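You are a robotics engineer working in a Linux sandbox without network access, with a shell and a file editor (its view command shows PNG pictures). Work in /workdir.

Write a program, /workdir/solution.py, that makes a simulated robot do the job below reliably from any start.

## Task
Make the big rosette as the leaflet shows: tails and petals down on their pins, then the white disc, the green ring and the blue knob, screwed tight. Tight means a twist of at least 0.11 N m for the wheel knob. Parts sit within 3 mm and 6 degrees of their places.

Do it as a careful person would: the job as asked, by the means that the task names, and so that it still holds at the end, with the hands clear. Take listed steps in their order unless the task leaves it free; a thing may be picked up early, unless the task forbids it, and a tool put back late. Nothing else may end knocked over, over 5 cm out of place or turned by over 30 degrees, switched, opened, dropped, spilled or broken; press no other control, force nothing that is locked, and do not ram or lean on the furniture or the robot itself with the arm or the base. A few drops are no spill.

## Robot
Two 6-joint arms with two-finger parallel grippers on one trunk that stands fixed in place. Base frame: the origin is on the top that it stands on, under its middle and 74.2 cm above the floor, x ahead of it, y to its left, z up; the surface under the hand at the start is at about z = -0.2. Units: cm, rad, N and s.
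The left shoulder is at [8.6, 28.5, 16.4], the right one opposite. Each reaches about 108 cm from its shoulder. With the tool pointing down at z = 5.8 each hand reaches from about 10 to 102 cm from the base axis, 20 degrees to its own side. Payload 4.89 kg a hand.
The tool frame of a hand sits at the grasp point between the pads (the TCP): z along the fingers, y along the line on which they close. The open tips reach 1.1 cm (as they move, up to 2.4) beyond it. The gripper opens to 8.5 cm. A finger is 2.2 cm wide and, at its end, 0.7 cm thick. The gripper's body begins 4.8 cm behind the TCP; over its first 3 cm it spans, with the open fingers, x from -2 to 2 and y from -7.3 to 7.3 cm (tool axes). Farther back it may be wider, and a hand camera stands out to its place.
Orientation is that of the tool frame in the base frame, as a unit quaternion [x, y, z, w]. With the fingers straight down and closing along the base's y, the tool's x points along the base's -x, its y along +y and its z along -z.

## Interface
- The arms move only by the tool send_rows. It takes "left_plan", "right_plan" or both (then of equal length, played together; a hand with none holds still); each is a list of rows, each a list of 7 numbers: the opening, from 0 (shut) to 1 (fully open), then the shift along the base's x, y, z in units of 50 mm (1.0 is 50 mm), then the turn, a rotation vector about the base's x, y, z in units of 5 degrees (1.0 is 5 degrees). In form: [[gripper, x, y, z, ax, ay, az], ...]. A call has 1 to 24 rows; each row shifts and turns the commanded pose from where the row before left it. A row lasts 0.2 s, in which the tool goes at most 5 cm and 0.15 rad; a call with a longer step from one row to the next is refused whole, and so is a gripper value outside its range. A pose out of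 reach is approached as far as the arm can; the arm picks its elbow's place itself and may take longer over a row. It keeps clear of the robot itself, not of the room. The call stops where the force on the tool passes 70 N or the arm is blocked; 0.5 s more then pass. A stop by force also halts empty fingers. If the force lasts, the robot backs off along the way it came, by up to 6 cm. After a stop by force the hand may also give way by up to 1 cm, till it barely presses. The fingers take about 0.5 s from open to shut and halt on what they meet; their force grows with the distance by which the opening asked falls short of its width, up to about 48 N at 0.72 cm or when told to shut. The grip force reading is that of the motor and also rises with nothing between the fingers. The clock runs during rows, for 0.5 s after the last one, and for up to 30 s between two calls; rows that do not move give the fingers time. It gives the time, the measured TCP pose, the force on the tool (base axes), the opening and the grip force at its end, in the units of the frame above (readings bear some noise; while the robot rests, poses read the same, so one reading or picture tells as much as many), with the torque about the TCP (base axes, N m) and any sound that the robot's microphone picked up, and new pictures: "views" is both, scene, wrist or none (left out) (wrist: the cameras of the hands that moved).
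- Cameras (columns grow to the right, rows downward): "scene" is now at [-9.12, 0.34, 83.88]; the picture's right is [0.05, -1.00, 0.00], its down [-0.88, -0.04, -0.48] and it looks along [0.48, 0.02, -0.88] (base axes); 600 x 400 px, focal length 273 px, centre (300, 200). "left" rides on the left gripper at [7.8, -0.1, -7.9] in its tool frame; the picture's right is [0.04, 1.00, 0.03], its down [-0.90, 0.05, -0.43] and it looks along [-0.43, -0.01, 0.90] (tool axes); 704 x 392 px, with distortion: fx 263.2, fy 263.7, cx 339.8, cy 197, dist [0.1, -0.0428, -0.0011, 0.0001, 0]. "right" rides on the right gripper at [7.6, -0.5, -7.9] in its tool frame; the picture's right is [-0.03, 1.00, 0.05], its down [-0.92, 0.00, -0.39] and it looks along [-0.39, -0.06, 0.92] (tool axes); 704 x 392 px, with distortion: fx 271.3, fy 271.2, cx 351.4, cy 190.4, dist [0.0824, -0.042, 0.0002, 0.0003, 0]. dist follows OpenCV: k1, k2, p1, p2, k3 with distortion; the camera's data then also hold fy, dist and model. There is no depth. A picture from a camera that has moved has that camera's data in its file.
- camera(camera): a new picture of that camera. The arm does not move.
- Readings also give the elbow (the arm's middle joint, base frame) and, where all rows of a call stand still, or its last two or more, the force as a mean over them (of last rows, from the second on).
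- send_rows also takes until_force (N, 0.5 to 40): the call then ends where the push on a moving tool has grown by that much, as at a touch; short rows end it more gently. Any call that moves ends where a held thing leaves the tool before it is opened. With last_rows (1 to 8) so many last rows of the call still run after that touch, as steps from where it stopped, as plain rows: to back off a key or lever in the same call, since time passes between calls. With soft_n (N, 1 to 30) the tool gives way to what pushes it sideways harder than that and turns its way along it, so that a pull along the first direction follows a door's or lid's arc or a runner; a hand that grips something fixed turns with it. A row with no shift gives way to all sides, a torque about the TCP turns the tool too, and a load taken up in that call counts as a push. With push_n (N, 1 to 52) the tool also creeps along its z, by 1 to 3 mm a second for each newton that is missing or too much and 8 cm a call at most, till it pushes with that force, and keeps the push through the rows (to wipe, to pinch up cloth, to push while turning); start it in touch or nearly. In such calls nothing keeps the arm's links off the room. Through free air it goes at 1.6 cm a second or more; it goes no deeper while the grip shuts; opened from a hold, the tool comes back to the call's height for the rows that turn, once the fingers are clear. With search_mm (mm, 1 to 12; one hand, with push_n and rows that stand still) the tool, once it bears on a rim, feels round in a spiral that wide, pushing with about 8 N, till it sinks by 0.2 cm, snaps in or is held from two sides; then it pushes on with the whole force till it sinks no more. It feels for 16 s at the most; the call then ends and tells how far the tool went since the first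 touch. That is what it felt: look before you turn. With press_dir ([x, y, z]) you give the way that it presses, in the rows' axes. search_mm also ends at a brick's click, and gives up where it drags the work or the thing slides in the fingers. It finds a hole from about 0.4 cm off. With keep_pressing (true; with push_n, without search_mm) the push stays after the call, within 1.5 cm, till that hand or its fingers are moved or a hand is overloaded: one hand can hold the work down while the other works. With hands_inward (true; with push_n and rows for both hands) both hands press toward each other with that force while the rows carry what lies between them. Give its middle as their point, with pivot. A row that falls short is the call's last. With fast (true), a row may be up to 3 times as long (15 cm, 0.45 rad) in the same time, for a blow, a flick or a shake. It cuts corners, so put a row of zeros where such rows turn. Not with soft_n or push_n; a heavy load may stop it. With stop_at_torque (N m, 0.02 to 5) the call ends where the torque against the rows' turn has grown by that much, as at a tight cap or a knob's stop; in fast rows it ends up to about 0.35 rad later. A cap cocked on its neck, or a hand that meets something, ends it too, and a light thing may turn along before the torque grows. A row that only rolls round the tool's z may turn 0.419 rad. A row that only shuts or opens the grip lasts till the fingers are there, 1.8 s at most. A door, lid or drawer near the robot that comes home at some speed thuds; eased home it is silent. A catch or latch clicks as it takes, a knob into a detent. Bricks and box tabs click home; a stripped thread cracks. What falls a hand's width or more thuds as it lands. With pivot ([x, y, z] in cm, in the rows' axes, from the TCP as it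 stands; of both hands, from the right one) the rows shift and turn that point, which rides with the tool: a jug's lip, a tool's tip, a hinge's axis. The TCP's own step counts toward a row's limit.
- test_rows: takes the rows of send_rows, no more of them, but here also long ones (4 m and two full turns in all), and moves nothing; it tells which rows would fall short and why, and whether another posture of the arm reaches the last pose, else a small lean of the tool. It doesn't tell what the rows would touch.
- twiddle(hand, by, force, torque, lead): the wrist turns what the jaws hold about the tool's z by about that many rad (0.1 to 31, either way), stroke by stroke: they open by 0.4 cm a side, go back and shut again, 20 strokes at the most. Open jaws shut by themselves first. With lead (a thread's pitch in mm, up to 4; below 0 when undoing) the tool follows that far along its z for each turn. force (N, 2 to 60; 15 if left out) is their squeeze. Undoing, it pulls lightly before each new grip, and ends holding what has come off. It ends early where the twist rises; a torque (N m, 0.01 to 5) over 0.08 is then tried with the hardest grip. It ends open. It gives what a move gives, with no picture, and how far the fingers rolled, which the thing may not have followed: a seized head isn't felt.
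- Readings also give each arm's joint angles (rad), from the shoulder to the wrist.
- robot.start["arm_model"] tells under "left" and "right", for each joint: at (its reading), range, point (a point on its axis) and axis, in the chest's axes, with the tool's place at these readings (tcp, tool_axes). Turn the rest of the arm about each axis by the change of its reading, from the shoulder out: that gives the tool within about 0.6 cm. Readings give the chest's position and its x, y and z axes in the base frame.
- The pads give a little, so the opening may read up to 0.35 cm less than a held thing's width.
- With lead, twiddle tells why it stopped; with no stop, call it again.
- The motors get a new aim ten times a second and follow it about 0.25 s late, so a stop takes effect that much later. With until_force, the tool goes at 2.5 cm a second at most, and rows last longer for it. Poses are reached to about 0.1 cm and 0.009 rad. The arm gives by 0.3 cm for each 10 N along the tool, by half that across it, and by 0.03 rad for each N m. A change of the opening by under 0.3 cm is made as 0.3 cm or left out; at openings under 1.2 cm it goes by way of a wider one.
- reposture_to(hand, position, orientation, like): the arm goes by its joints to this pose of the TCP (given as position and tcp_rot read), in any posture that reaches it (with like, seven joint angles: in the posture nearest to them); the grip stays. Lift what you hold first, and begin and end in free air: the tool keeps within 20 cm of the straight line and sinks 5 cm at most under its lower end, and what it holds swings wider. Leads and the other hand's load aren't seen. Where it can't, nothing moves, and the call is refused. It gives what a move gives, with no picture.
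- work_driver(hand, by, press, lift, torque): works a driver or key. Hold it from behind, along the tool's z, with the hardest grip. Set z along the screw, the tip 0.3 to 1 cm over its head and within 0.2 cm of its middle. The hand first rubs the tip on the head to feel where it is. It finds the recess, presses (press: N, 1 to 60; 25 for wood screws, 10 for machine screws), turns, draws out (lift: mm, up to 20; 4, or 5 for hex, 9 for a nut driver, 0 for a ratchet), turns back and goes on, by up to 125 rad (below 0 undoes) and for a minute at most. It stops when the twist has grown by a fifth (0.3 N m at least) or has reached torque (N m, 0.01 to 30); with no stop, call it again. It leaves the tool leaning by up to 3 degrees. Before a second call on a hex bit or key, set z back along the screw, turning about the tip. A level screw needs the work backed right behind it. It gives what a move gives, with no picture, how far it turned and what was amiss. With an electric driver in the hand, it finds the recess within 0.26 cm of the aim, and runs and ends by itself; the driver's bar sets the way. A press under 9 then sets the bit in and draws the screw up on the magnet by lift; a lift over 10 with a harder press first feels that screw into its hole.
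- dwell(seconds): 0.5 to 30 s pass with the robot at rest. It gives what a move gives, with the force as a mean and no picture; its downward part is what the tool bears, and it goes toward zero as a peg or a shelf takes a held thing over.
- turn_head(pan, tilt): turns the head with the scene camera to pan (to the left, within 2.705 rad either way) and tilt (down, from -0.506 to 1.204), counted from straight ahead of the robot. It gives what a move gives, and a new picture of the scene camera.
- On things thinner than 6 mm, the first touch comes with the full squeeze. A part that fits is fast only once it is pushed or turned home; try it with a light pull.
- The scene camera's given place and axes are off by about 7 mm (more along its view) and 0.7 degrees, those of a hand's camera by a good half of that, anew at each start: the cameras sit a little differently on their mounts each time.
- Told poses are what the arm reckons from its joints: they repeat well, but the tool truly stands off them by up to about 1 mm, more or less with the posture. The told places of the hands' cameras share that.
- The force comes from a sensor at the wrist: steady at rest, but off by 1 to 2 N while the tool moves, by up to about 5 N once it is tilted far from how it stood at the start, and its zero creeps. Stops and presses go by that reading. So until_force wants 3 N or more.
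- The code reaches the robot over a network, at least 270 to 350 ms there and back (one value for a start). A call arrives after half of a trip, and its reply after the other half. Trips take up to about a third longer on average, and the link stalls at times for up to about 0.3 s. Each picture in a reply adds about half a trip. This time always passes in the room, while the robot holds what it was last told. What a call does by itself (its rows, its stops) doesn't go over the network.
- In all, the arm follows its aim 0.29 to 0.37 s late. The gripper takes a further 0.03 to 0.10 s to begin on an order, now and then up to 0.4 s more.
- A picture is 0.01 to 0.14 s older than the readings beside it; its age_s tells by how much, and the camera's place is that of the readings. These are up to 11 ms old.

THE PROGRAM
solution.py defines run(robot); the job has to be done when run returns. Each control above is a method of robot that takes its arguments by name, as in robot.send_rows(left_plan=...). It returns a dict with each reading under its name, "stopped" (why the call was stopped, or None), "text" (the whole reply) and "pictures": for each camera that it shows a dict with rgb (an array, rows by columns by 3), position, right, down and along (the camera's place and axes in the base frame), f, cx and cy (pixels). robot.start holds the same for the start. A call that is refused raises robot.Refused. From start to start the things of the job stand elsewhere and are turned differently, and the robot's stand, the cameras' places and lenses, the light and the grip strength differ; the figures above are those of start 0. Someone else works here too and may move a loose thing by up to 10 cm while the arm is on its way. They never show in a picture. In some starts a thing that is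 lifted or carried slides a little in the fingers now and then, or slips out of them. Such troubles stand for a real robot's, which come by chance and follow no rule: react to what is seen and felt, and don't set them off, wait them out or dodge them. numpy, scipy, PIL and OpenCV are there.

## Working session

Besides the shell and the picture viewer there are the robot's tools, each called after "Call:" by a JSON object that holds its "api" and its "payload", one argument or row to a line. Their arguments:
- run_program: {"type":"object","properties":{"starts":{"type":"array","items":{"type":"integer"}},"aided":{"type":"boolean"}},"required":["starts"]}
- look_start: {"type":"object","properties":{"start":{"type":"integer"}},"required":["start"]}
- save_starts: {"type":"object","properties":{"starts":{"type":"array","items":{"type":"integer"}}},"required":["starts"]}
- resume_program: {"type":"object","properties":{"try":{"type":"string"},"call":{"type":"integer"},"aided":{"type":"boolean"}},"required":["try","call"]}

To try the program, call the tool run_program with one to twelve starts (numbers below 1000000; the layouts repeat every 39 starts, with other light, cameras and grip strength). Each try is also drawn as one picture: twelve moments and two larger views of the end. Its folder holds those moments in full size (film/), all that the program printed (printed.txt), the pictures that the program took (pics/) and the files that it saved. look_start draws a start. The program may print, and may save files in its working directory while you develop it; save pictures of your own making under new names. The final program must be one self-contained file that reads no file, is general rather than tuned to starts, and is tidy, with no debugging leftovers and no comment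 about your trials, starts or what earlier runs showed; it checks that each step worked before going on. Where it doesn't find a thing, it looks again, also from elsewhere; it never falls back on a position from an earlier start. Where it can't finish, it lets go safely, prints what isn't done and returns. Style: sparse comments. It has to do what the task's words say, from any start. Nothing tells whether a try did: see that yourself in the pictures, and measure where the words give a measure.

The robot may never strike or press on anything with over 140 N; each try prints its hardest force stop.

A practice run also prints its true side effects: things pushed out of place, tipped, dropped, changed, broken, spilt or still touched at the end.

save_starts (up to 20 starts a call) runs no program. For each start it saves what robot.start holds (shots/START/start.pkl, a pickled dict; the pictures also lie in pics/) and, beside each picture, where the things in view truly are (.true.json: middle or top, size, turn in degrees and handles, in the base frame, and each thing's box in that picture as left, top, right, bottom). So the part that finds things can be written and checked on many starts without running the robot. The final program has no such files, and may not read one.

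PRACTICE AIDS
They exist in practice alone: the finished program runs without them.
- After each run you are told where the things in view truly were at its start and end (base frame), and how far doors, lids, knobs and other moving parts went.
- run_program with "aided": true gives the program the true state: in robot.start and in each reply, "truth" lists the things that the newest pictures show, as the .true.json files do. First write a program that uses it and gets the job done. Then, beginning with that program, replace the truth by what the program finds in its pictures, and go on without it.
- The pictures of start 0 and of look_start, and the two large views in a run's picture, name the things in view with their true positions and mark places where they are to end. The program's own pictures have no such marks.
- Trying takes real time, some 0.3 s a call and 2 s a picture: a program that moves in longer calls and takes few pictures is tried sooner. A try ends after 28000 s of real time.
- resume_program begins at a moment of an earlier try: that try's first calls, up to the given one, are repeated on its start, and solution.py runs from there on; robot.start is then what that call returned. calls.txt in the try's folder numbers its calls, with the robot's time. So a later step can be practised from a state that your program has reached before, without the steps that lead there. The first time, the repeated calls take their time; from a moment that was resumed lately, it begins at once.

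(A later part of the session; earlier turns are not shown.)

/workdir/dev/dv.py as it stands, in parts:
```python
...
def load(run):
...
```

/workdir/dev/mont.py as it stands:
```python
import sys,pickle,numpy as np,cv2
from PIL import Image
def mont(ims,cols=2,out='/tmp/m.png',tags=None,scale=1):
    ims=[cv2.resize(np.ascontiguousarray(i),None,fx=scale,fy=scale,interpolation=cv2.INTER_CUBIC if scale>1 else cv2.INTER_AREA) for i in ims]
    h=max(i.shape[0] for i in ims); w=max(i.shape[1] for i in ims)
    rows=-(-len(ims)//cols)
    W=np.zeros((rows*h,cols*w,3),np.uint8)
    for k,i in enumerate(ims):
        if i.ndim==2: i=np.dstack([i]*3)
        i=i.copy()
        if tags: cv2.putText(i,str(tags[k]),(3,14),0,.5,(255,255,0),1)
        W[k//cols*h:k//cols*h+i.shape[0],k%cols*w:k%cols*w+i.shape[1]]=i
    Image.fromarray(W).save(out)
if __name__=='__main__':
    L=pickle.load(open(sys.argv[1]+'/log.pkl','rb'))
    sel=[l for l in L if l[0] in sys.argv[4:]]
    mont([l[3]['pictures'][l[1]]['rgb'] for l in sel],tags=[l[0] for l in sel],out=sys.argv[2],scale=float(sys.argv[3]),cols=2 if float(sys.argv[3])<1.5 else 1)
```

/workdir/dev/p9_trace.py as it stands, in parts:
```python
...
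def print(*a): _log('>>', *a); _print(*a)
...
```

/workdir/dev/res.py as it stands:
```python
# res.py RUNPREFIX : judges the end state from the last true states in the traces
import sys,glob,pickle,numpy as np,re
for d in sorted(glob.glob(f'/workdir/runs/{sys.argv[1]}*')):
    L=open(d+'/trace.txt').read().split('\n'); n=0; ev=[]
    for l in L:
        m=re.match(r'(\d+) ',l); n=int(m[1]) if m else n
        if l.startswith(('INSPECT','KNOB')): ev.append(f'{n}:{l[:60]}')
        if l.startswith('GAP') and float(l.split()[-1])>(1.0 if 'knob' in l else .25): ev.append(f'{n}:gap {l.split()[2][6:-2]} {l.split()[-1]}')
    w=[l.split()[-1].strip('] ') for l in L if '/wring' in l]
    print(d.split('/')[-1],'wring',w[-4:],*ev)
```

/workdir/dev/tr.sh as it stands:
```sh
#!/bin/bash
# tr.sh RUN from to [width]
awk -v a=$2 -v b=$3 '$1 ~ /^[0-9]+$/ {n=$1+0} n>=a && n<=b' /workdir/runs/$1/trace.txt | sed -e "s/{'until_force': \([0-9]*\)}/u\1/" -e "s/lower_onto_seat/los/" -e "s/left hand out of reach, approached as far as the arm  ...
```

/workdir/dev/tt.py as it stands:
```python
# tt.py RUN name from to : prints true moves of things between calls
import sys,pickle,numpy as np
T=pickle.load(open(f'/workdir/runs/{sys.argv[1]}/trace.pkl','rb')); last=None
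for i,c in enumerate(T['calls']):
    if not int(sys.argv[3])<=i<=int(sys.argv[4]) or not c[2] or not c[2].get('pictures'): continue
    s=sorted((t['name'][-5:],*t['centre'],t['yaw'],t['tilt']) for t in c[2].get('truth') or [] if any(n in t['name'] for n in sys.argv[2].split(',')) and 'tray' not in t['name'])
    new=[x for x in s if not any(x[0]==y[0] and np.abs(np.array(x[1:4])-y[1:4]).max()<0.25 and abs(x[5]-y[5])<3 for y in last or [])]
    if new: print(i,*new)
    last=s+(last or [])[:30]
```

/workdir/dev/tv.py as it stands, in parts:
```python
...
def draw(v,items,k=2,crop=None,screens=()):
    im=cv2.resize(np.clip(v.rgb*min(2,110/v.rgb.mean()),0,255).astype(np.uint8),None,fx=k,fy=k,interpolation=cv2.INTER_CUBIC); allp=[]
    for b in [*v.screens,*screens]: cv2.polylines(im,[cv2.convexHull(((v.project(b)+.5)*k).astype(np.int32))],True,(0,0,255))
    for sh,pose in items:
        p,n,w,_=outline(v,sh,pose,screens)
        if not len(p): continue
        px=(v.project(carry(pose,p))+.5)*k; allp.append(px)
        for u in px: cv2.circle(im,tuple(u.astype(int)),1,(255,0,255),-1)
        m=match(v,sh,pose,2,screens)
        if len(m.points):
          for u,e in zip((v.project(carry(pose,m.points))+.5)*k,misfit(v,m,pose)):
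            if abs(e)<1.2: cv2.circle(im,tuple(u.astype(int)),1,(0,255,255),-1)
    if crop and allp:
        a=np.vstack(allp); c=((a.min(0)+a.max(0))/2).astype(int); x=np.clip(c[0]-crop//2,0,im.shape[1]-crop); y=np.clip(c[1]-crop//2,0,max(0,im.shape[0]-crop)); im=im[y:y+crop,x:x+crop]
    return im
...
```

```bash
cd /workdir && python3 dev/res.py 025; dev/tr.sh 025_start12 299 307 260; dev/tr.sh 025_start10 86 106 150 | grep -v -E "every row|settle"
```

```text
025_start0 wring ['0.2', '0.1', '0.05', '0.3'] 426:KNOB 0.975438596491228 [0.09 0.13 0.04]
025_start10 wring ['0.12', '0.15', '0.18', '0.26'] 88:gap tail 0.77 95:gap tail 0.79 102:gap tail 0.8 108:gap tail 0.72 114:gap tail 0.74 121:gap tail 0.72 505:KNOB 0.9649122807017544 [ 0.11 -0.12 -0.04]
025_start11 wring ['0.2', '0.18', '0.16', '0.24'] 269:gap ring 0.93 455:KNOB 0.9649122807017544 [ 0.2  -0.15 -0.11]
025_start12 wring []
025_start7 wring ['-0.03', '0.21', '0.18', '0.4'] 438:KNOB 0.9649122807017544 [ 0.17  0.05 -0.05]
025_start9 wring ['0.04', '0.13', '0.13', '0.25'] 418:KNOB 0.9479166666666666 [ 0.22 -0.11 -0.12]
299 t785 let_go/grip l  p [30.27,1.12,6.84] w 4.45 F [-0.3,0.8,-0.3] M [-0.12,-0.04,0.02] 
300 t788 let_go/look l u10 p [30.26,1.12,10.77] w 4.45 F [-0.5,0.8,-0.1] M [-0.13,-0.08,0.0] 
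   fit 689 locate [300] share 0.98 at [30.21,1.06,4.24] yaw -108.8 tilt 0.0 d [0.13,-0.03,0.72] [0.0,0.0,-0.0]
301 t791 tighten/look l  p [30.26,1.2,11.25] w 4.72 F [-0.3,0.3,-0.5] M [-0.06,-0.07,0.01] 
   fit 690 tighten/track_backing [301] share 0.87 at [30.27,1.05,-0.39] yaw -110.3 tilt 0.0 d [0.12,0.03,0.0] [0.0,-0.0,-1.5]
302 t793 tighten/take l u10 p [30.3,1.07,7.94] w 4.72 F [-0.3,0.4,0.5] M [-0.09,-0.05,0.02] 
303 t796 tighten/take/feel l u4 p [30.25,1.06,6.24] w 4.72 F [-0.1,0.3,0.2] M [-0.08,-0.03,0.02] 
304 t798 tighten/take/grip l  p [30.24,1.07,6.28] w 3.67 F [0.2,0.3,0.5] M [-0.07,0.01,0.02] 
305 t803 tighten r  p [26.88,-11.98,10.86] w 5.35 F [0.2,-1.2,-0.4] M [0.16,0.06,0.06] {'OOR': "row 20 (row 20: the arm would meet the robot's body; short by 2.1 cm and 0.122 rad)"}
306 t804 tighten r  p [26.89,-11.99,10.86] w 5.35 F [0.2,-1.1,0.0] M [0.12,0.08,0.06] {'OOR': "row 1 (row 1: the arm would meet the robot's body; short by 2.0 cm and 0.122 rad)"}
!! SETBACK the right arm is held up
307 t806 tighten/grip l  p [30.24,1.07,6.28] w 4.6 F [-0.3,0.2,0.5] M [-0.05,-0.06,0.02] 
86 t211 los/line_up/look l u10 p [28.32,20.12,3.72] w 2.35 F [0.7,-0.3,-0.3] M [0.03,0.1,0.0] 
   fit 132 los/line_up/check_grip [86] share 0.99 at [28.96,20.05,1.14] yaw 172.0 tilt 0.4 d [0.02,-0.0,0.01] [-0.0,0.1,0.1]
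   fit 133 los/line_up/track_backing [86] share 0.81 at [41.14,17.37,-0.92] yaw -174.0 tilt 0.0 d [-0.23,-0.01,0.0] [0.0,-0.0,0.0]
87 t213 los l u10 p [28.63,20.2,3.58] w 2.35 F [0.2,-1.1,-0.3] M [0.16,0.03,-0.05] 
88 t216 los/feel l u7 p [28.65,20.18,3.24] w 2.35 F [0.3,-1.2,-0.4] M [0.16,0.04,-0.06] {STOP row 7 (left'}
   fit 146 los/check_grip [89] share 0.98 at [29.25,20.15,0.66] yaw 172.0 tilt 0.3 d [0.01,0.0,0.01] [-0.0,0.0,-0.0]
GAP Step(colour='orange',kind='tail',seat=0) 0.77
90 t218 los l u10 p [28.54,20.16,3.63] w 2.35 F [0.6,-0.6,-0.6] M [0.09,0.13,-0.02] 
91 t219 los/line_up/look l  p [28.63,20.13,7.91] w 2.35 F [0.4,-0.9,-0.5] M [0.13,0.06,-0.02] 
   fit 147 los/line_up/check_grip [91] share 1.00 at [29.21,20.07,5.35] yaw 171.9 tilt 0.1 d [-0.01,0.0,0.0] [-0.0,-0.1,-0.1]
   fit 148 los/line_up/track_backing [91] share 0.75 at [40.96,17.32,-0.92] yaw -174.0 tilt 0.0 d [0.18,0.03,-0.0] [0.0,-0.0,0.0]
92 t223 los/line_up/look l u10 p [28.34,20.06,3.75] w 2.35 F [0.4,-0.6,-0.3] M [0.07,0.05,-0.01] 
   fit 161 los/line_up/check_grip [92] share 0.98 at [28.97,20.02,1.18] yaw 172.5 tilt 0.4 d [0.01,-0.01,0.0] [-0.0,0.1,0.1]
   fit 162 los/line_up/track_backing [92] share 0.82 at [41.16,17.37,-0.92] yaw -174.0 tilt 0.0 d [-0.21,-0.02,0.0] [0.0,-0.0,0.0]
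93 t225 los l u10 p [28.62,20.2,3.61] w 2.35 F [0.4,-1.1,-0.4] M [0.14,0.06,-0.02] 
95 t228 los/feel l u7 p [28.66,20.11,3.23] w 2.35 F [0.8,-0.9,-0.2] M [0.11,0.13,-0.03] {STOP row 6 (left'}
   fit 175 los/check_grip [96] share 0.97 at [29.23,20.06,0.67] yaw 172.5 tilt 0.1 d [0.0,0.0,0.01] [-0.0,0.1,-0.0]
GAP Step(colour='orange',kind='tail',seat=0) 0.79
97 t230 los l u10 p [28.62,20.21,3.55] w 2.35 F [0.9,-1.2,-0.2] M [0.17,0.12,-0.04] 
98 t232 los/line_up/look l  p [28.62,20.11,7.97] w 2.35 F [0.9,-0.9,-1.0] M [0.14,0.15,-0.02] 
   fit 176 los/line_up/check_grip [98] share 1.00 at [29.19,20.04,5.41] yaw 171.9 tilt 0.3 d [-0.01,0.0,0.0] [-0.0,-0.1,-0.1]
   fit 177 los/line_up/track_backing [98] share 0.95 at [40.99,17.35,-0.93] yaw -173.9 tilt 0.0 d [0.17,0.0,-0.0] [0.0,0.0,0.1]
99 t235 los/line_up/look l u10 p [28.44,20.09,3.69] w 2.35 F [0.6,-0.5,0.1] M [0.07,0.09,-0.03] 
   fit 178 los/line_up/check_grip [99] share 0.97 at [29.04,20.05,1.12] yaw 172.5 tilt 0.4 d [0.02,-0.01,0.0] [-0.0,0.1,0.1]
   fit 179 los/line_up/track_backing [99] share 0.84 at [41.15,17.37,-0.92] yaw -174.0 tilt 0.0 d [-0.16,-0.01,0.0] [0.0,-0.0,-0.0]
100 t237 los l u10 p [28.51,20.13,3.66] w 2.35 F [0.9,-0.5,-0.2] M [0.07,0.11,-0.02] 
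102 t240 los/feel l u7 p [28.54,20.14,3.21] w 2.35 F [0.5,-1.0,0.6] M [0.12,0.07,-0.03] {STOP row 8 (left'}
   fit 192 los/check_grip [103] share 0.97 at [29.15,20.07,0.66] yaw 172.0 tilt 0.4 d [0.0,0.0,0.0] [-0.0,0.0,-0.0]
GAP Step(colour='orange',kind='tail',seat=0) 0.8
104 t242 los l u10 p [28.52,20.14,3.61] w 2.35 F [0.6,-1.0,-0.4] M [0.15,0.09,-0.03] 
105 t244 los/line_up/look l  p [28.6,20.16,7.95] w 2.35 F [0.5,-1.0,-0.4] M [0.15,0.09,-0.06] 
   fit 193 los/line_up/check_grip [105] share 1.00 at [29.21,20.12,5.4] yaw 171.9 tilt 0.2 d [-0.02,0.0,0.0] [-0.0,-0.1,-0.1]
   fit 194 los/line_up/track_backing [105] share 0.73 at [41.0,17.35,-0.93] yaw -174.0 tilt 0.0 d [0.15,0.01,-0.0] [0.0,-0.0,-0.0]
   WIDE 205 share 0.83 at [41.04,17.53,-0.85] d [0.09,-0.17,0.07] [-0.0,-0.0,0.5]
106 t248 los/line_up/look l u10 p [28.52,20.2,3.78] w 2.35 F [0.3,-0.8,-0.2] M [0.11,0.04,-0.02] 
   fit 207 los/line_up/check_grip [106] share 0.97 at [29.1,20.16,1.23] yaw 172.5 tilt 0.3 d [0.01,-0.0,0.0] [-0.0,0.1,0.1]
   fit 208 los/line_up/track_backing [106] share 0.84 at [41.09,17.51,-0.85] yaw -173.5 tilt 0.0 d [-0.05,0.02,0.0] [0.0,-0.0,-0.1]
```

```bash
cd /workdir && dev/tr.sh 025_start11 269 282 150 | grep -v -E "every row|settle"; python3 dev/tt.py 025_start11 ring,disc 265 330 | cut -c1-120; dev/tr.sh 025_start9 294 302 150 | grep -v -E "every row|settle"
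```

```text
269 t720 los/feel l u7 p [36.96,9.18,5.53] w 5.4 F [0.4,-0.4,1.5] M [0.03,0.01,0.01] {STOP row 8 (left'}
   fit 568 los/check_grip [270] share 0.96 at [36.96,9.17,3.29] yaw -90.0 tilt 0.4 d [0.0,0.0,-0.0] [-0.0,0.0,0.0]
GAP Step(colour='green',kind='ring',seat=0) 0.93
271 t722 los l u10 p [36.97,9.13,5.96] w 5.4 F [0.2,-0.2,-0.2] M [0.01,0.04,0.01] 
272 t725 los/line_up/look l  p [36.85,2.71,8.08] w 5.4 F [-0.3,-0.2,0.5] M [0.05,-0.03,-0.01] 
   fit 569 los/line_up/check_grip [272] share 1.00 at [36.84,2.72,5.79] yaw -89.9 tilt 0.3 d [0.0,-0.0,-0.0] [-0.0,-0.1,-0.0]
   fit 570 los/line_up/track_backing [272] share 0.88 at [36.99,9.23,-0.47] yaw -121.3 tilt 0.0 d [-0.03,0.0,0.0] [0.0,-0.0,-0.0]
   fit 571 los/line_up [272] share 0.89 at [37.0,9.15,1.8] yaw -121.3 tilt 0.0 d [0.06,0.05,0.02] [0.0,-0.0,-0.0]
273 t730 los l u10 p [36.99,9.13,5.97] w 5.4 F [0.2,-0.7,0.2] M [0.1,0.03,-0.01] 
274 t734 los/feel l u7 p [36.95,9.15,4.63] w 5.4 F [0.3,-0.6,1.3] M [0.1,0.03,0.0] {STOP row 18 (lef'}
   fit 572 los/check_grip [275] share 0.85 at [36.97,9.12,2.31] yaw -89.9 tilt 0.2 d [-0.01,-0.0,-0.01] [0.0,0.2,-0.0]
GAP Step(colour='green',kind='ring',seat=0) 0.01
276 t737 let_go/grip l  p [36.95,9.15,4.63] w 6.08 F [0.0,-0.6,0.8] M [0.08,0.02,0.0] 
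277 t740 let_go/look l u10 p [37.03,9.16,8.61] w 6.08 F [0.4,0.1,-0.7] M [-0.02,0.05,0.0] 
   fit 573 locate [277] share 0.76 at [37.03,8.57,1.63] yaw -121.3 tilt 0.0 d [0.55,0.38,-0.72] [-0.0,0.0,-0.0]
!! SETBACK the ring is not on its seat
278 t742 free_hand l  p [37.04,9.16,8.99] w 6.08 F [0.1,-0.2,-0.3] M [0.02,0.02,-0.03] 
279 t746 guesses/look_over/look l  p [41.99,9.2,18.99] w 6.08 F [-0.1,0.0,-0.4] M [-0.01,0.01,-0.01] 
280 t749 find/look_over/look l  p [41.93,9.23,14.03] w 6.08 F [0.2,-0.2,0.0] M [0.04,0.04,0.0] 
   fit 626 find/locate [280] share 0.96 at [36.96,9.26,2.24] yaw 0.2 tilt 7.9 d [-0.03,0.03,0.15] [0.0,0.0,-0.0]
   fit 627 find/track_backing [280] share 0.89 at [36.95,9.24,-0.47] yaw -121.4 tilt 0.0 d [0.01,-0.03,0.0] [-0.0,0.0,-0.0]
281 t752 inspect/look_over/look l  p [36.24,-0.2,16.96] w 6.08 F [0.3,0.1,0.0] M [-0.02,0.06,0.0] 
   fit 628 inspect/track_backing [281] share 0.97 at [36.95,9.16,-0.47] yaw -121.5 tilt 0.0 d [0.07,0.03,-0.0] [-0.0,-0.0,-0.1]
   fit 629 inspect [281] share 1.00 at [30.96,-0.62,0.28] yaw -121.2 tilt 0.0 d [0.0,-0.0,-0.0] [0.0,0.0,0.2]
   fit 630 inspect [281] share 1.00 at [28.04,1.79,0.28] yaw -135.5 tilt 0.0 d [-0.02,-0.01,0.0] [0.0,-0.0,-0.0]
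   fit 631 inspect [281] share 0.98 at [34.41,-2.18,0.28] yaw -107.0 tilt 0.0 d [0.03,-0.01,-0.0] [0.0,-0.0,0.5]
282 t754 inspect/look_over/look l  p [41.97,9.23,17.01] w 6.08 F [-0.1,-0.4,-0.3] M [0.06,0.0,-0.02] 
   fit 632 inspect/track_backing [282] share 0.92 at [37.01,9.26,-0.47] yaw -121.4 tilt 0.0 d [-0.11,0.0,-0.0] [-0.0,0.0,0.1]
266 (' disc', 37.0, 9.1, 2.5, 175.0, 0) (' ring', 40.9, 26.1, 6.2, -84.0, 0)
267 (' ring', 36.9, 2.6, 6.3, -174.0, 0)
270 (' ring', 36.9, 9.2, 3.7, -174.0, 0)
275 (' ring', 36.9, 9.1, 2.8, -174.0, 0)
291 (' ring', 36.6, 9.0, 6.4, -174.0, 0)
314 (' disc', 36.7, 10.1, 2.5, 179.0, 0) (' ring', 36.7, 10.1, 2.8, 80.0, 0)
329 (' ring', 36.7, 10.1, 6.4, 79.0, 0)
330 (' ring', 36.7, 3.4, 6.2, -41.0, 1)
294 t749 los/feel l u7 p [32.6,8.46,6.86] w 3.55 F [-0.1,0.5,0.8] M [-0.07,-0.04,-0.02] {STOP row 10 (lef'}
   fit 600 los/check_grip [295] share 1.00 at [32.63,8.36,4.12] yaw -30.1 tilt 0.2 d [0.0,-0.0,-0.01] [0.1,-0.0,0.0]
GAP Step(colour='blue',kind='knob',seat=0) 0.84
296 t753 twist l {'stop_at_torque': 0.12} p [32.79,8.36,6.85] w 3.55 F [-0.8,-0.1,2.8] M [-0.04,-0.05,-0.01] 
       [('king',[35.9,9.4,1.9],109.0,0),('knob',[32.8,8.3,4.9],125.0,1)]
297 t755 let_go/grip l  p [32.79,8.34,6.75] w 4.28 F [-0.5,0.3,0.3] M [-0.06,-0.1,-0.01] 
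298 t758 let_go/look l u10 p [32.79,8.35,10.71] w 4.28 F [0.0,0.4,0.3] M [-0.04,0.0,-0.03] 
   fit 601 locate [298] share 0.79 at [32.87,8.38,4.08] yaw 19.0 tilt 0.0 d [0.26,-0.02,0.78] [-0.0,0.0,0.0]
   WIDE 608 share 0.98 at [32.82,8.35,4.07] d [0.21,-0.03,0.77] [-0.5,7.3,7.7]
!! SETBACK the knob is not on its seat
299 t760 free_hand l  p [32.79,8.35,10.7] w 4.28 F [-0.5,0.4,0.3] M [-0.05,-0.06,-0.02] 
300 t765 guesses/look_over/look l  p [37.79,8.36,18.98] w 4.28 F [-0.5,0.5,0.2] M [-0.07,-0.08,-0.03] 
301 t768 find/look_over/look l  p [38.17,8.47,14.02] w 4.28 F [-0.8,0.4,0.4] M [-0.04,-0.13,-0.01] 
   fit 654 find/locate [301] share 0.91 at [33.17,8.43,3.61] yaw 0.0 tilt 2.5 d [-0.02,-0.03,0.23] [-0.0,0.0,-0.0]
   fit 655 find/track_backing [301] share 0.94 at [32.64,8.28,-0.47] yaw 19.1 tilt 0.0 d [0.01,-0.04,0.0] [-0.0,0.0,0.1]
302 t770 inspect/look_over/look l  p [48.12,11.87,16.98] w 4.28 F [-0.9,0.2,0.2] M [-0.03,-0.14,-0.02] 
   fit 656 inspect/track_backing [302] share 0.82 at [32.67,8.21,-0.46] yaw 19.4 tilt 0.0 d [0.0,-0.07,0.0] [0.0,-0.0,0.2]
   fit 669 inspect [302] share 1.00 at [43.53,12.03,0.29] yaw 19.6 tilt 0.0 d [0.02,0.01,0.0] [0.0,0.0,0.2]
   fit 670 inspect [302] share 0.82 at [44.3,8.26,0.29] yaw 5.3 tilt 0.0 d [0.01,-0.05,-0.0] [0.0,0.0,-0.0]
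   fit 671 inspect [302] share 0.87 at [41.83,15.45,0.29] yaw 33.5 tilt 0.0 d [0.06,0.01,0.0] [-0.0,0.0,0.1]
```

```bash
cd /workdir && for s in 0 7 9 11; do grep -B4 -E "/wring" runs/025_start$s/trace.txt | grep -E "wring|twist|king" | sed -e 's/, /,/g;s/tighten.screw_down.//' | cut -c1-130 | tail -12; echo; done; python3 dev/tv.py 025_start10 2 700 133 177; python3 dev/tt.py 025_start10 backing,tail 80 150 | cut -c1-150
```

```text
       [('king',[30.7,4.2,2.2],29.0,0),('knob',[29.0,7.2,4.3],172.0,0)]
416 t1119 wring l  p [29.02,7.23,6.33] w 3.59 F [0.4,0.5,-0.4] M [-0.01,0.1,-0.06] 
417 t1121 wring l  p [29.04,7.22,6.34] w 3.59 F [1.7,2.0,-1.1] M [-0.26,0.19,0.14] 
418 t1124 wring l  p [29.03,7.18,6.34] w 3.59 F [2.5,4.1,-0.8] M [-0.22,0.24,0.2] 
419 t1127 wring l  p [29.0,7.18,6.34] w 3.59 F [2.2,4.3,-0.9] M [0.03,-0.07,0.1] 
420 t1130 wring l  p [29.06,7.21,6.34] w 3.59 F [1.0,3.1,0.2] M [0.08,0.09,0.05] 
421 t1132 wring l  p [29.04,7.2,6.33] w 3.59 F [3.5,4.7,-0.9] M [-0.29,0.27,0.3] 

       [('king',[32.3,10.2,1.6],-33.0,0),('knob',[34.3,13.2,3.8],54.0,0)]
428 t1188 wring l  p [34.25,13.25,5.68] w 3.72 F [-2.1,-0.3,2.5] M [0.37,-0.2,-0.13] 
429 t1191 wring l  p [34.27,13.26,5.68] w 3.72 F [1.9,0.8,-0.5] M [0.07,-0.08,0.13] 
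430 t1194 wring l  p [34.28,13.28,5.67] w 3.72 F [-0.9,-0.1,2.4] M [0.0,0.2,-0.03] 
431 t1197 wring l  p [34.28,13.29,5.67] w 3.72 F [2.5,0.8,0.0] M [-0.4,0.5,0.21] 
432 t1200 wring l  p [34.26,13.3,5.67] w 3.72 F [5.2,0.9,-0.2] M [0.12,-0.23,0.18] 
433 t1202 wring l  p [34.28,13.31,5.67] w 3.72 F [6.5,1.5,-0.6] M [-0.11,0.21,0.4] 

       [('king',[36.0,9.5,1.9],108.0,0),('knob',[32.8,8.4,4.0],-68.0,0)]
408 t1081 wring l  p [32.78,8.44,6.02] w 3.55 F [-0.7,0.6,2.9] M [0.01,-0.1,0.05] 
409 t1084 wring l  p [32.8,8.43,6.02] w 3.55 F [-0.4,0.8,2.9] M [-0.02,-0.14,0.1] 
410 t1086 wring l  p [32.8,8.43,6.02] w 3.55 F [0.5,0.4,0.5] M [0.05,-0.21,0.04] 
411 t1089 wring l  p [32.82,8.43,6.02] w 3.55 F [1.3,0.5,-0.3] M [-0.05,-0.16,0.13] 
412 t1092 wring l  p [32.8,8.41,6.02] w 3.55 F [2.8,0.7,1.9] M [-0.02,-0.06,0.13] 
413 t1094 wring l  p [32.81,8.41,6.02] w 3.55 F [4.1,0.3,-0.3] M [-0.09,-0.03,0.25] 

       [('king',[35.2,7.2,1.8],-28.0,0),('knob',[36.8,10.3,4.0],-15.0,0)]
443 t1213 wring l  p [36.79,10.24,6.01] w 3.56 F [2.8,-0.1,1.9] M [0.1,0.1,0.08] 
444 t1216 wring l  p [36.82,10.23,6.01] w 3.56 F [0.7,-0.5,2.6] M [0.15,0.02,0.15] 
445 t1219 wring l  p [36.83,10.23,6.04] w 3.56 F [1.0,0.1,2.7] M [0.06,0.02,0.13] 
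446 t1222 wring l  p [36.83,10.2,6.04] w 3.56 F [3.8,0.4,2.6] M [0.07,0.11,0.15] 
447 t1225 wring l  p [36.83,10.23,6.04] w 3.56 F [3.9,-1.4,1.5] M [-0.01,0.01,0.2] 
448 t1228 wring l  p [36.82,10.23,6.03] w 3.56 F [4.3,-1.6,2.1] M [0.08,0.03,0.18] 
449 t1231 wring l  p [36.86,10.23,6.03] w 3.56 F [3.1,0.1,2.9] M [0.27,-0.15,0.16] 
450 t1234 wring l  p [36.88,10.23,6.03] w 3.56 F [3.6,0.6,-0.4] M [0.1,-0.15,0.24] 

83 (' tail', 24.7, 53.5, 5.8, -154.0, 0) (' tail', 26.7, 41.6, 0.6, -171.0, 0) (' tail', 28.8, 16.0, 0.3, -174.0, 0) ('cking', 37.3, 16.9, 1.5, -84.0,
85 (' tail', 28.9, 20.0, 5.8, 172.0, 1)
86 (' tail', 29.0, 20.0, 1.5, 172.0, 1)
89 (' tail', 29.2, 20.1, 1.0, 172.0, 0)
91 (' tail', 29.2, 20.0, 5.7, 172.0, 0)
129 (' tail', 36.1, 6.0, -0.5, 150.0, 0)
145 (' tail', 36.1, 5.9, 5.8, 150.0, 0)
146 (' tail', 29.0, 19.9, 5.6, 172.0, 1)
147 (' tail', 29.1, 20.0, 1.4, 172.0, 1)
150 (' tail', 29.1, 20.0, 0.3, 172.0, 1)Traceback (most recent call last):
  File "/workdir/dev/tv.py", line 47, in <module>
    show([(R,a if a[0]=='p' else int(a)) for a in sys.argv[4:]],k,crop,max(1,int(1450//(crop or 704*k))))
    ~~~~^^^^^^^^^^^^^^^^^^^^^^^^^^^^^^^^^^^^^^^^^^^^^^^^^^^^^^^^^^^^^^^^^^^^^^^^^^^^^^^^^^^^^^^^^^^^^^^^^
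  File "/workdir/dev/tv.py", line 43, in show
    for v in vs: ims.append(draw(v,[(sh,f['pose'])],k,crop,[] if h is None else [carry(v.tool,h)])); tags.append(f"{R.name} f{i} p{v.id[0]} {f['share']:.2f}")
                            ~~~~^^^^^^^^^^^^^^^^^^^^^^^^^^^^^^^^^^^^^^^^^^^^^^^^^^^^^^^^^^^^^^^^^^
  File "/workdir/dev/tv.py", line 24, in draw
    p,n,w,_=outline(v,sh,pose,screens)
            ~~~~~~~^^^^^^^^^^^^^^^^^^^
TypeError: outline() takes 3 positional arguments but 4 were given
```

View /tmp/m.png

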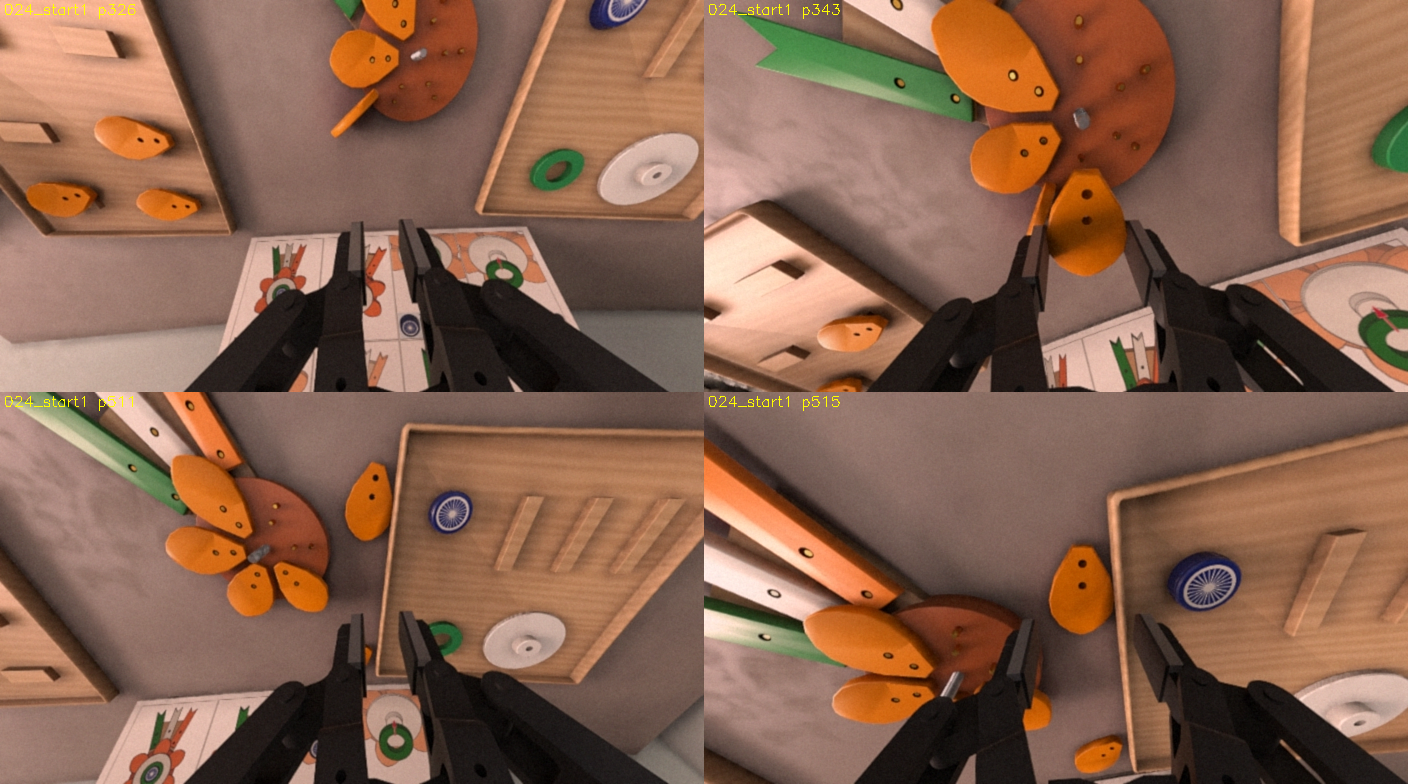

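```bash
cd /workdir && sed -i 's/outline(v,sh,pose,screens)/outline(v,sh,pose)/; s/match(v,sh,pose,2,screens)/match(v,sh,pose,2)/' dev/tv.py && python3 dev/tv.py 025_start10 2 700 133 177; cat > solution.py <<'E'
import numpy as np
def run(robot):
    for i in range(16):
        r = robot.send_rows(left_plan=[[0,0,0,0,0,0,-0.4]]*3+[[0]*7]*3, views='wrist')
        T = {t['name'][-4:]: t for t in r['truth']}
        R = [robot.dwell(seconds=0.5) for _ in range(8)]
        m = np.array([q['left_moment'][2] for q in R]); q = robot.dwell(seconds=3)
        print(int(T['knob']['yaw'] - T['king']['yaw']) % 360, int(T['king']['yaw']), f'{m.mean():.2f} sd {m.std():.2f} long', q['left_moment'][2], q['left_wrist_force'][:2], 'R', round(np.mean([q['right_moment'][2] for q in R]), 2), [v for x in (r, *R) for k, v in x.items() if ('sound' in k or 'hear' in k) and v] or '')
E
```

```text
(no output)
```

Call:
{"api": "resume_program", "payload": {
  "try": "025_start0",
  "call": 415,
  "aided": true
}}

```text
start 0: the program ran to its end; ended at 1385 s after 160 calls; force stops 0; side effects: rosette petal1 is still touched; rosette knob is still touched; picture: runs/026_start0/film.png
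truly, at the start (base frame, cm): rosette backing middle [31.2, 3.7, 2.2], turned 30.0 degrees; rosette petal middle [30.0, -20.7, 1.3], turned -38.0 degrees; rosette petal middle [30.7, -30.5, 1.3], turned -87.0 degrees; rosette petal middle [38.6, -18.3, 1.3], turned -87.0 degrees; rosette petal middle [39.2, -30.0, 1.3], turned -87.0 degrees; rosette petal middle [47.0, -17.8, 1.3], turned -87.0 degrees; rosette petal middle [47.6, -29.6, 1.3], turned -87.0 degrees; rosette tail middle [27.8, 39.0, 1.5], turned 175.0 degrees; rosette tail middle [27.3, 33.1, 1.5], turned 175.0 degrees; rosette disc middle [40.2, 40.1, 1.1], turned 58.0 degrees; rosette ring middle [41.2, 23.2, 0.8], turned 14.0 degrees; wheel knob middle [29.2, 25.5, 1.0], turned -148.0 degrees; petal tray middle [38.9, -24.1, 0.5], turned -87.0 degrees; big rosette leaflet middle [62.9, 8.8, 13.1], turned -88.0 degrees; white t-shirt middle [42.9, -48.0, 3.0], its own corners (two of the hem, then the upper outer ends) [[35.0, -48.8, -0.1], [42.1, -47.7, -0.1], [48.1, -57.7, -0.1], [37.1, -40.6, -0.1]], the middle of its top edge [51.3, -50.0, 0.3], 20% lying open; rosette parts tray middle [34.1, 34.3, 0.6], turned -95.0 degrees
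truly, at the end (base frame, cm): rosette backing middle [30.6, 4.4, 2.2], turned 24.0 degrees; rosette petal middle [24.2, 8.1, 1.7], turned 173.0 degrees; rosette petal middle [31.3, 3.1, 1.8], turned -62.0 degrees; rosette petal middle [27.2, 12.1, 1.7], turned 113.0 degrees; rosette petal middle [34.2, 7.0, 1.7], turned -6.0 degrees; rosette petal middle [32.2, 11.6, 1.7], turned 52.0 degrees; rosette petal middle [26.2, 3.6, 1.7], turned -127.0 degrees; rosette tail middle [30.3, -4.1, 0.9], turned -80.0 degrees; rosette tail middle [33.9, -3.0, 0.9], turned -67.0 degrees; rosette tail middle [37.2, -1.1, 0.9], turned -53.0 degrees; rosette disc middle [29.2, 7.6, 2.9], turned -61.0 degrees; rosette ring middle [29.2, 7.6, 3.1], turned -165.0 degrees; wheel knob middle [29.2, 7.6, 4.3], turned 109.0 degrees; petal tray middle [38.9, -24.1, 0.5], turned -87.0 degrees; rosette parts tray middle [34.1, 34.3, 0.6], turned -95.0 degrees; big rosette leaflet middle [62.9, 8.8, 13.1], turned -88.0 degrees
139 28 0.00 sd 0.06 long -0.06 [-0.6, 2.2] R 0.19 
133 28 0.03 sd 0.07 long -0.08 [-0.9, 2.3] R 0.16 
128 28 0.00 sd 0.08 long 0.06 [0.9, 1.3] R 0.24 
124 27 0.06 sd 0.10 long 0.12 [1.4, 3.0] R 0.27 
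120 27 0.01 sd 0.13 long 0.05 [1.6, 4.5] R 0.29 
118 27 0.04 sd 0.08 long 0.12 [1.7, 2.6] R 0.21 
114 27 0.05 sd 0.07 long -0.01 [1.0, 3.9] R 0.18 
109 27 0.13 sd 0.05 long 0.05 [-0.2, 4.8] R 0.15 
108 26 0.30 sd 0.11 long 0.1 [0.8, 4.4] R 0.07 
104 26 0.34 sd 0.11 long 0.21 [2.2, 3.9] R 0.01 
98 26 0.39 sd 0.12 long 0.21 [2.1, 3.8] R 0.1 
96 26 0.39 sd 0.10 long 0.27 [3.6, 4.2] R 0.06 
93 25 0.43 sd 0.11 long 0.26 [3.9, 2.5] R 0.06 
91 24 0.35 sd 0.09 long 0.2 [3.3, 2.8] R 0.11 
88 24 0.43 sd 0.12 long 0.17 [3.0, 1.6] R 0.05 
85 24 0.42 sd 0.13 long 0.25 [3.4, 1.4] R 0.02
```

View /tmp/m.png

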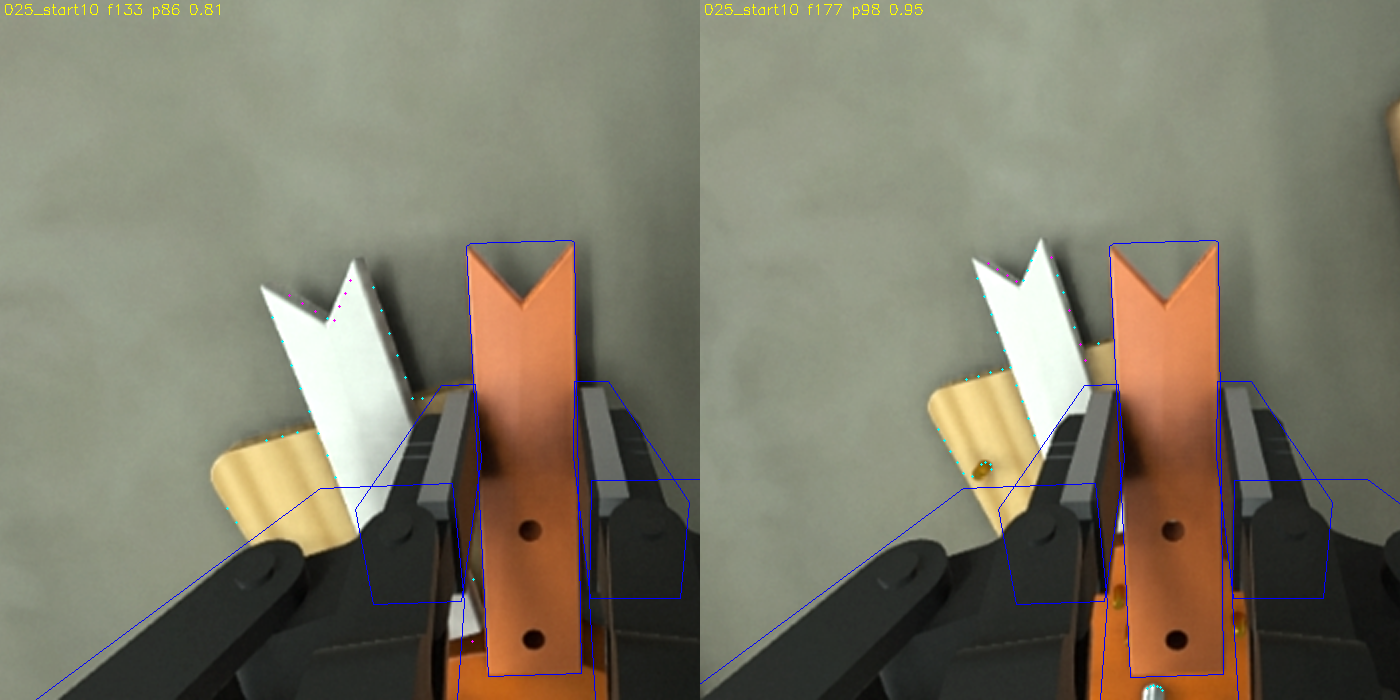

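```bash
cd /workdir && cat > solution.py <<'E'
import numpy as np
def run(robot):
    s = robot.start
    def both(q):
        r = (np.array(q['right_position']) - q['left_position']) / 100
        return q['left_moment'][2], -(q['right_moment'][2] + np.cross(r, q['right_wrist_force'])[2])
    for i in range(14):
        r = robot.send_rows(left_plan=[[0,0,0,0,0,0,-0.4]]*4+[[0]*7]*3, views='wrist')
        T = {t['name'][-4:]: t for t in r['truth']}
        A = np.array([both(robot.dwell(seconds=3)) for _ in range(4)])
        R = [robot.send_rows(left_plan=[[0]*7]*8, views='none') for _ in range(4)]
        B = np.array([both(q) for q in R])
        print(int(T['knob']['yaw'] - T['king']['yaw']) % 360, 'dwell', A.mean(0).round(2), A.std(0).round(2), 'rows', B.mean(0).round(2), B.std(0).round(2), [v for x in (r, *R) for k, v in x.items() if ('sound' in k or 'hear' in k) and v] or '')
    print(robot.dwell(seconds=3)['text'][:330])
E
```

```text
(no output)
```

Call:
{"api": "resume_program", "payload": {
  "try": "025_start0",
  "call": 415,
  "aided": true
}}

```text
start 0: the program ran to its end; ended at 1513 s after 127 calls; force stops 0; side effects: rosette petal1 is still touched; rosette knob is still touched; picture: runs/027_start0/film.png
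truly, at the start (base frame, cm): rosette backing middle [31.2, 3.7, 2.2], turned 30.0 degrees; rosette petal middle [30.0, -20.7, 1.3], turned -38.0 degrees; rosette petal middle [30.7, -30.5, 1.3], turned -87.0 degrees; rosette petal middle [38.6, -18.3, 1.3], turned -87.0 degrees; rosette petal middle [39.2, -30.0, 1.3], turned -87.0 degrees; rosette petal middle [47.0, -17.8, 1.3], turned -87.0 degrees; rosette petal middle [47.6, -29.6, 1.3], turned -87.0 degrees; rosette tail middle [27.8, 39.0, 1.5], turned 175.0 degrees; rosette tail middle [27.3, 33.1, 1.5], turned 175.0 degrees; rosette disc middle [40.2, 40.1, 1.1], turned 58.0 degrees; rosette ring middle [41.2, 23.2, 0.8], turned 14.0 degrees; wheel knob middle [29.2, 25.5, 1.0], turned -148.0 degrees; petal tray middle [38.9, -24.1, 0.5], turned -87.0 degrees; big rosette leaflet middle [62.9, 8.8, 13.1], turned -88.0 degrees; white t-shirt middle [42.9, -48.0, 3.0], its own corners (two of the hem, then the upper outer ends) [[35.0, -48.8, -0.1], [42.1, -47.7, -0.1], [48.1, -57.7, -0.1], [37.1, -40.6, -0.1]], the middle of its top edge [51.3, -50.0, 0.3], 20% lying open; rosette parts tray middle [34.1, 34.3, 0.6], turned -95.0 degrees
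truly, at the end (base frame, cm): rosette backing middle [30.3, 4.6, 2.2], turned 20.0 degrees; rosette petal middle [24.2, 8.8, 1.7], turned 169.0 degrees; rosette petal middle [30.9, 3.2, 1.7], turned -66.0 degrees; rosette petal middle [27.4, 12.6, 1.7], turned 109.0 degrees; rosette petal middle [34.1, 7.0, 1.7], turned -10.0 degrees; rosette petal middle [32.4, 11.7, 1.7], turned 48.0 degrees; rosette petal middle [25.8, 4.1, 1.7], turned -132.0 degrees; rosette tail middle [29.3, -3.9, 0.9], turned -84.0 degrees; rosette tail middle [33.0, -3.1, 0.9], turned -71.0 degrees; rosette tail middle [36.4, -1.3, 0.9], turned -58.0 degrees; rosette disc middle [29.1, 7.9, 2.9], turned -65.0 degrees; rosette ring middle [29.1, 7.9, 3.1], turned -169.0 degrees; wheel knob middle [29.1, 7.9, 4.3], turned 98.0 degrees; petal tray middle [38.9, -24.1, 0.5], turned -87.0 degrees; rosette parts tray middle [34.1, 34.3, 0.6], turned -95.0 degrees; big rosette leaflet middle [62.9, 8.8, 13.1], turned -88.0 degrees
137 dwell [-0.01 -0.29] [0.07 0.06] rows [ 0.04 -0.26] [0.08 0.11] 
130 dwell [-0.04 -0.31] [0.13 0.12] rows [-0.04 -0.3 ] [0.08 0.07] 
123 dwell [-0.14 -0.41] [0.02 0.03] rows [-0.12 -0.4 ] [0.07 0.03] 
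120 dwell [-0.05 -0.33] [0.06 0.05] rows [-0.06 -0.38] [0.1  0.09] 
115 dwell [ 0.01 -0.3 ] [0.06 0.11] rows [-0.02 -0.32] [0.06 0.1 ] 
109 dwell [ 0.14 -0.21] [0.1  0.09] rows [ 0.09 -0.22] [0.09 0.06] 
107 dwell [ 0.12 -0.14] [0.09 0.07] rows [ 0.04 -0.24] [0.03 0.05] 
100 dwell [ 0.32 -0.  ] [0.11 0.1 ] rows [ 0.15 -0.15] [0.04 0.03] 
98 dwell [0.31 0.03] [0.1  0.07] rows [ 0.12 -0.11] [0.03 0.03] 
93 dwell [0.33 0.02] [0.13 0.17] rows [ 0.24 -0.13] [0.07 0.06] 
90 dwell [0.35 0.04] [0.08 0.08] rows [ 0.14 -0.14] [0.06 0.08] 
87 dwell [0.34 0.07] [0.1  0.09] rows [ 0.22 -0.12] [0.03 0.05] 
85 dwell [ 0.06 -0.34] [0.06 0.03] rows [ 0.06 -0.3 ] [0.03 0.02] 
78 dwell [ 0.13 -0.23] [0.03 0.02] rows [ 0.1  -0.24] [0.01 0.02] 
time: 1513.1
left_position: [28.81, 7.38, 6.26]
left_tcp_rot: [0.873, 0.487, -0.001, -0.003]
left_wrist_force: [-3.6, 8.2, -0.5]
left_mean force: [-3.65, 8.31, -0.7]
left_moment: [0.11, 0.13, 0.07]
left_grip_width: 3.59
left_grasp_force: 47.4
left_joint angles: [0.66, 0.054, 0.0, 2.323, 2.372, 1.573, -1.464]
left_elbow: [7.39, 4
```

```bash
cd /workdir && for r in 017_start6 018_start3 020_start3 021_start2; do echo == $r; head -c 1300 runs/$r/printed.txt; echo; done; python3 - <<'E'
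import pickle
T=pickle.load(open('/workdir/runs/025_start0/trace.pkl','rb'))
print([t for t in T['calls'][426][2]['truth'] if 'knob' in t['name']])
ks=set()
import glob
for f in glob.glob('/workdir/runs/02[45]*/trace.pkl'):
    for c in pickle.load(open(f,'rb'))['calls']:
        if c[2]: ks|={k[:30] for k in c[2] if not k.startswith(('stopped in','right'))}
print(ks)
E
```

```text
== 017_start6
[26.91, 14.12, 6.95] [-0.7, 0.2, 1.3] 0.0 [30.3, 15.3] [26.9, 14.1, 4.9] 46.0 [4.2, 5.5]
[26.91, 14.12, 6.95] [-1.5, 0.7, 3.8] 0.0 [30.3, 15.3] [26.9, 14.1, 4.9] 46.0 [4.2, 5.5]
[26.92, 14.06, 6.92] [-0.8, 0.4, 3.6] -0.11 [23.5, 13.1] [26.9, 14.1, 4.9] -134.0 [4.2, 5.5]
[26.87, 14.08, 6.9] [-0.6, 0.9, 3.9] 0.01 [23.5, 13.1] [26.9, 14.1, 4.8] 166.0 [4.1, 5.5]
[26.86, 14.15, 6.87] [-0.8, 1.0, 3.8] 0.0 [23.5, 13.1] [26.9, 14.1, 4.8] 106.0 [4.1, 5.5]
[26.9, 14.1, 6.85] [1.6, 1.0, 3.2] 0.02 [23.5, 13.1] [26.9, 14.0, 4.8] 46.0 [4.1, 5.5]
[26.9, 14.06, 6.85] [0.0, 1.4, 3.4] 0.0 [23.4, 13.1] [26.8, 14.1, 4.8] -14.0 [4.1, 5.5]
[26.86, 14.03, 6.83] [1.6, 0.9, 3.5] 0.0 [23.4, 13.1] [26.8, 14.1, 4.8] -70.0 [4.1, 5.4]
[26.77, 14.01, 6.74] [-0.3, 0.6, 0.2] -0.02 [23.1, 13.3] [26.7, 14.0, 4.6] -70.0 [3.9, 5.3]
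[26.8, 14.05, 6.75] [-0.2, 0.6, 0.5] 0.0 [23.2, 13.4] [26.7, 14.1, 4.5] -70.0 [3.8, 5.2]

== 018_start3

== 020_start3

== 021_start2
rest [0.01, 0.01, 0.0, 0.01, 0.0, 0.0, 0.0, 0.0]
dwell [0.01, 0.0, 0.01, 0.0, 0.01, 0.0, 0.0, 0.0]
(240, 0.07, 0.09) (235, -0.06, -0.04) (230, 0.0, -0.06) (225, 0.18, 0.04) (219, 0.22, 0.16) (215, 0.29, 0.18) (210, 0.32, 0.23) (208, 0.39, 0.28) (205, 0.51, 0.31) (199, 0.59, 0.45) (197, 0.64, 0.43) (194, 0.65, 0.49) (192, 0.68, 0.53) (190, 0.65, 0.5) (189, 0.68, 0.49) (187, 0.53, 0.42) (186, 0.52, 0.4) (186, 0.41, 0.33) (185, 0.28, 0.25) (184, 0.47, 0.48)
['left_position', 'left_tcp_rot', 'left_wrist_force', 'left_mean force', 'left_moment', 'left_grip_width', 'left_grasp_force', 'left_joint angles', 'left_elbow', "left joints allow a turn about the tool's z of"]

[{'name': 'wheel knob', 'centre': [29.1, 7.3, 4.3], 'size': [3.6, 3.6, 1.3], 'yaw': 147.0, 'tilt': 0, 'foot_top_z': [3.6, 5.0]}]
{'left hand would fall short', 'left_mean force', 'taken', 'text', 'time', 'arm_model', 'stopped', 'head pan, tilt', 'left_joint angles', 'truth', 'left_moment', 'left_elbow', 'every row is in reach', 'left_wrist_force', 'chest axes', 'left_position', 'left joints allow a turn about', 'left_tcp_rot', 'left_grasp_force', 'left_grip_width', 'chest position', 'pictures'}
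```

```bash
cd /workdir && cat > solution.py <<'E'
import numpy as np
def odd(r): return {k[:40]: str(v)[:150] for k, v in r.items() if v is not None and not k.startswith(('left', 'right', 'chest', 'head', 'text', 'pictures', 'truth', 'time'))} or ''
def run(robot):
    def rel():
        r = robot.camera(camera='left'); T = {t['name'][-4:]: t for t in r['truth']}
        return int(T['knob']['yaw'] - T['king']['yaw']) % 360, int(T['king']['yaw'])
    for tq in (0.05, 0.12, 0.2, 0.3, 0.45, 0.6, 0.8, 1.1, 1.5):
        r = robot.twiddle(hand='left', by=0.8, torque=tq, lead=1.25)
        print(tq, rel(), r['time'], r['left_joint angles'][-1], odd(r))
E
```

```text
(no output)
```

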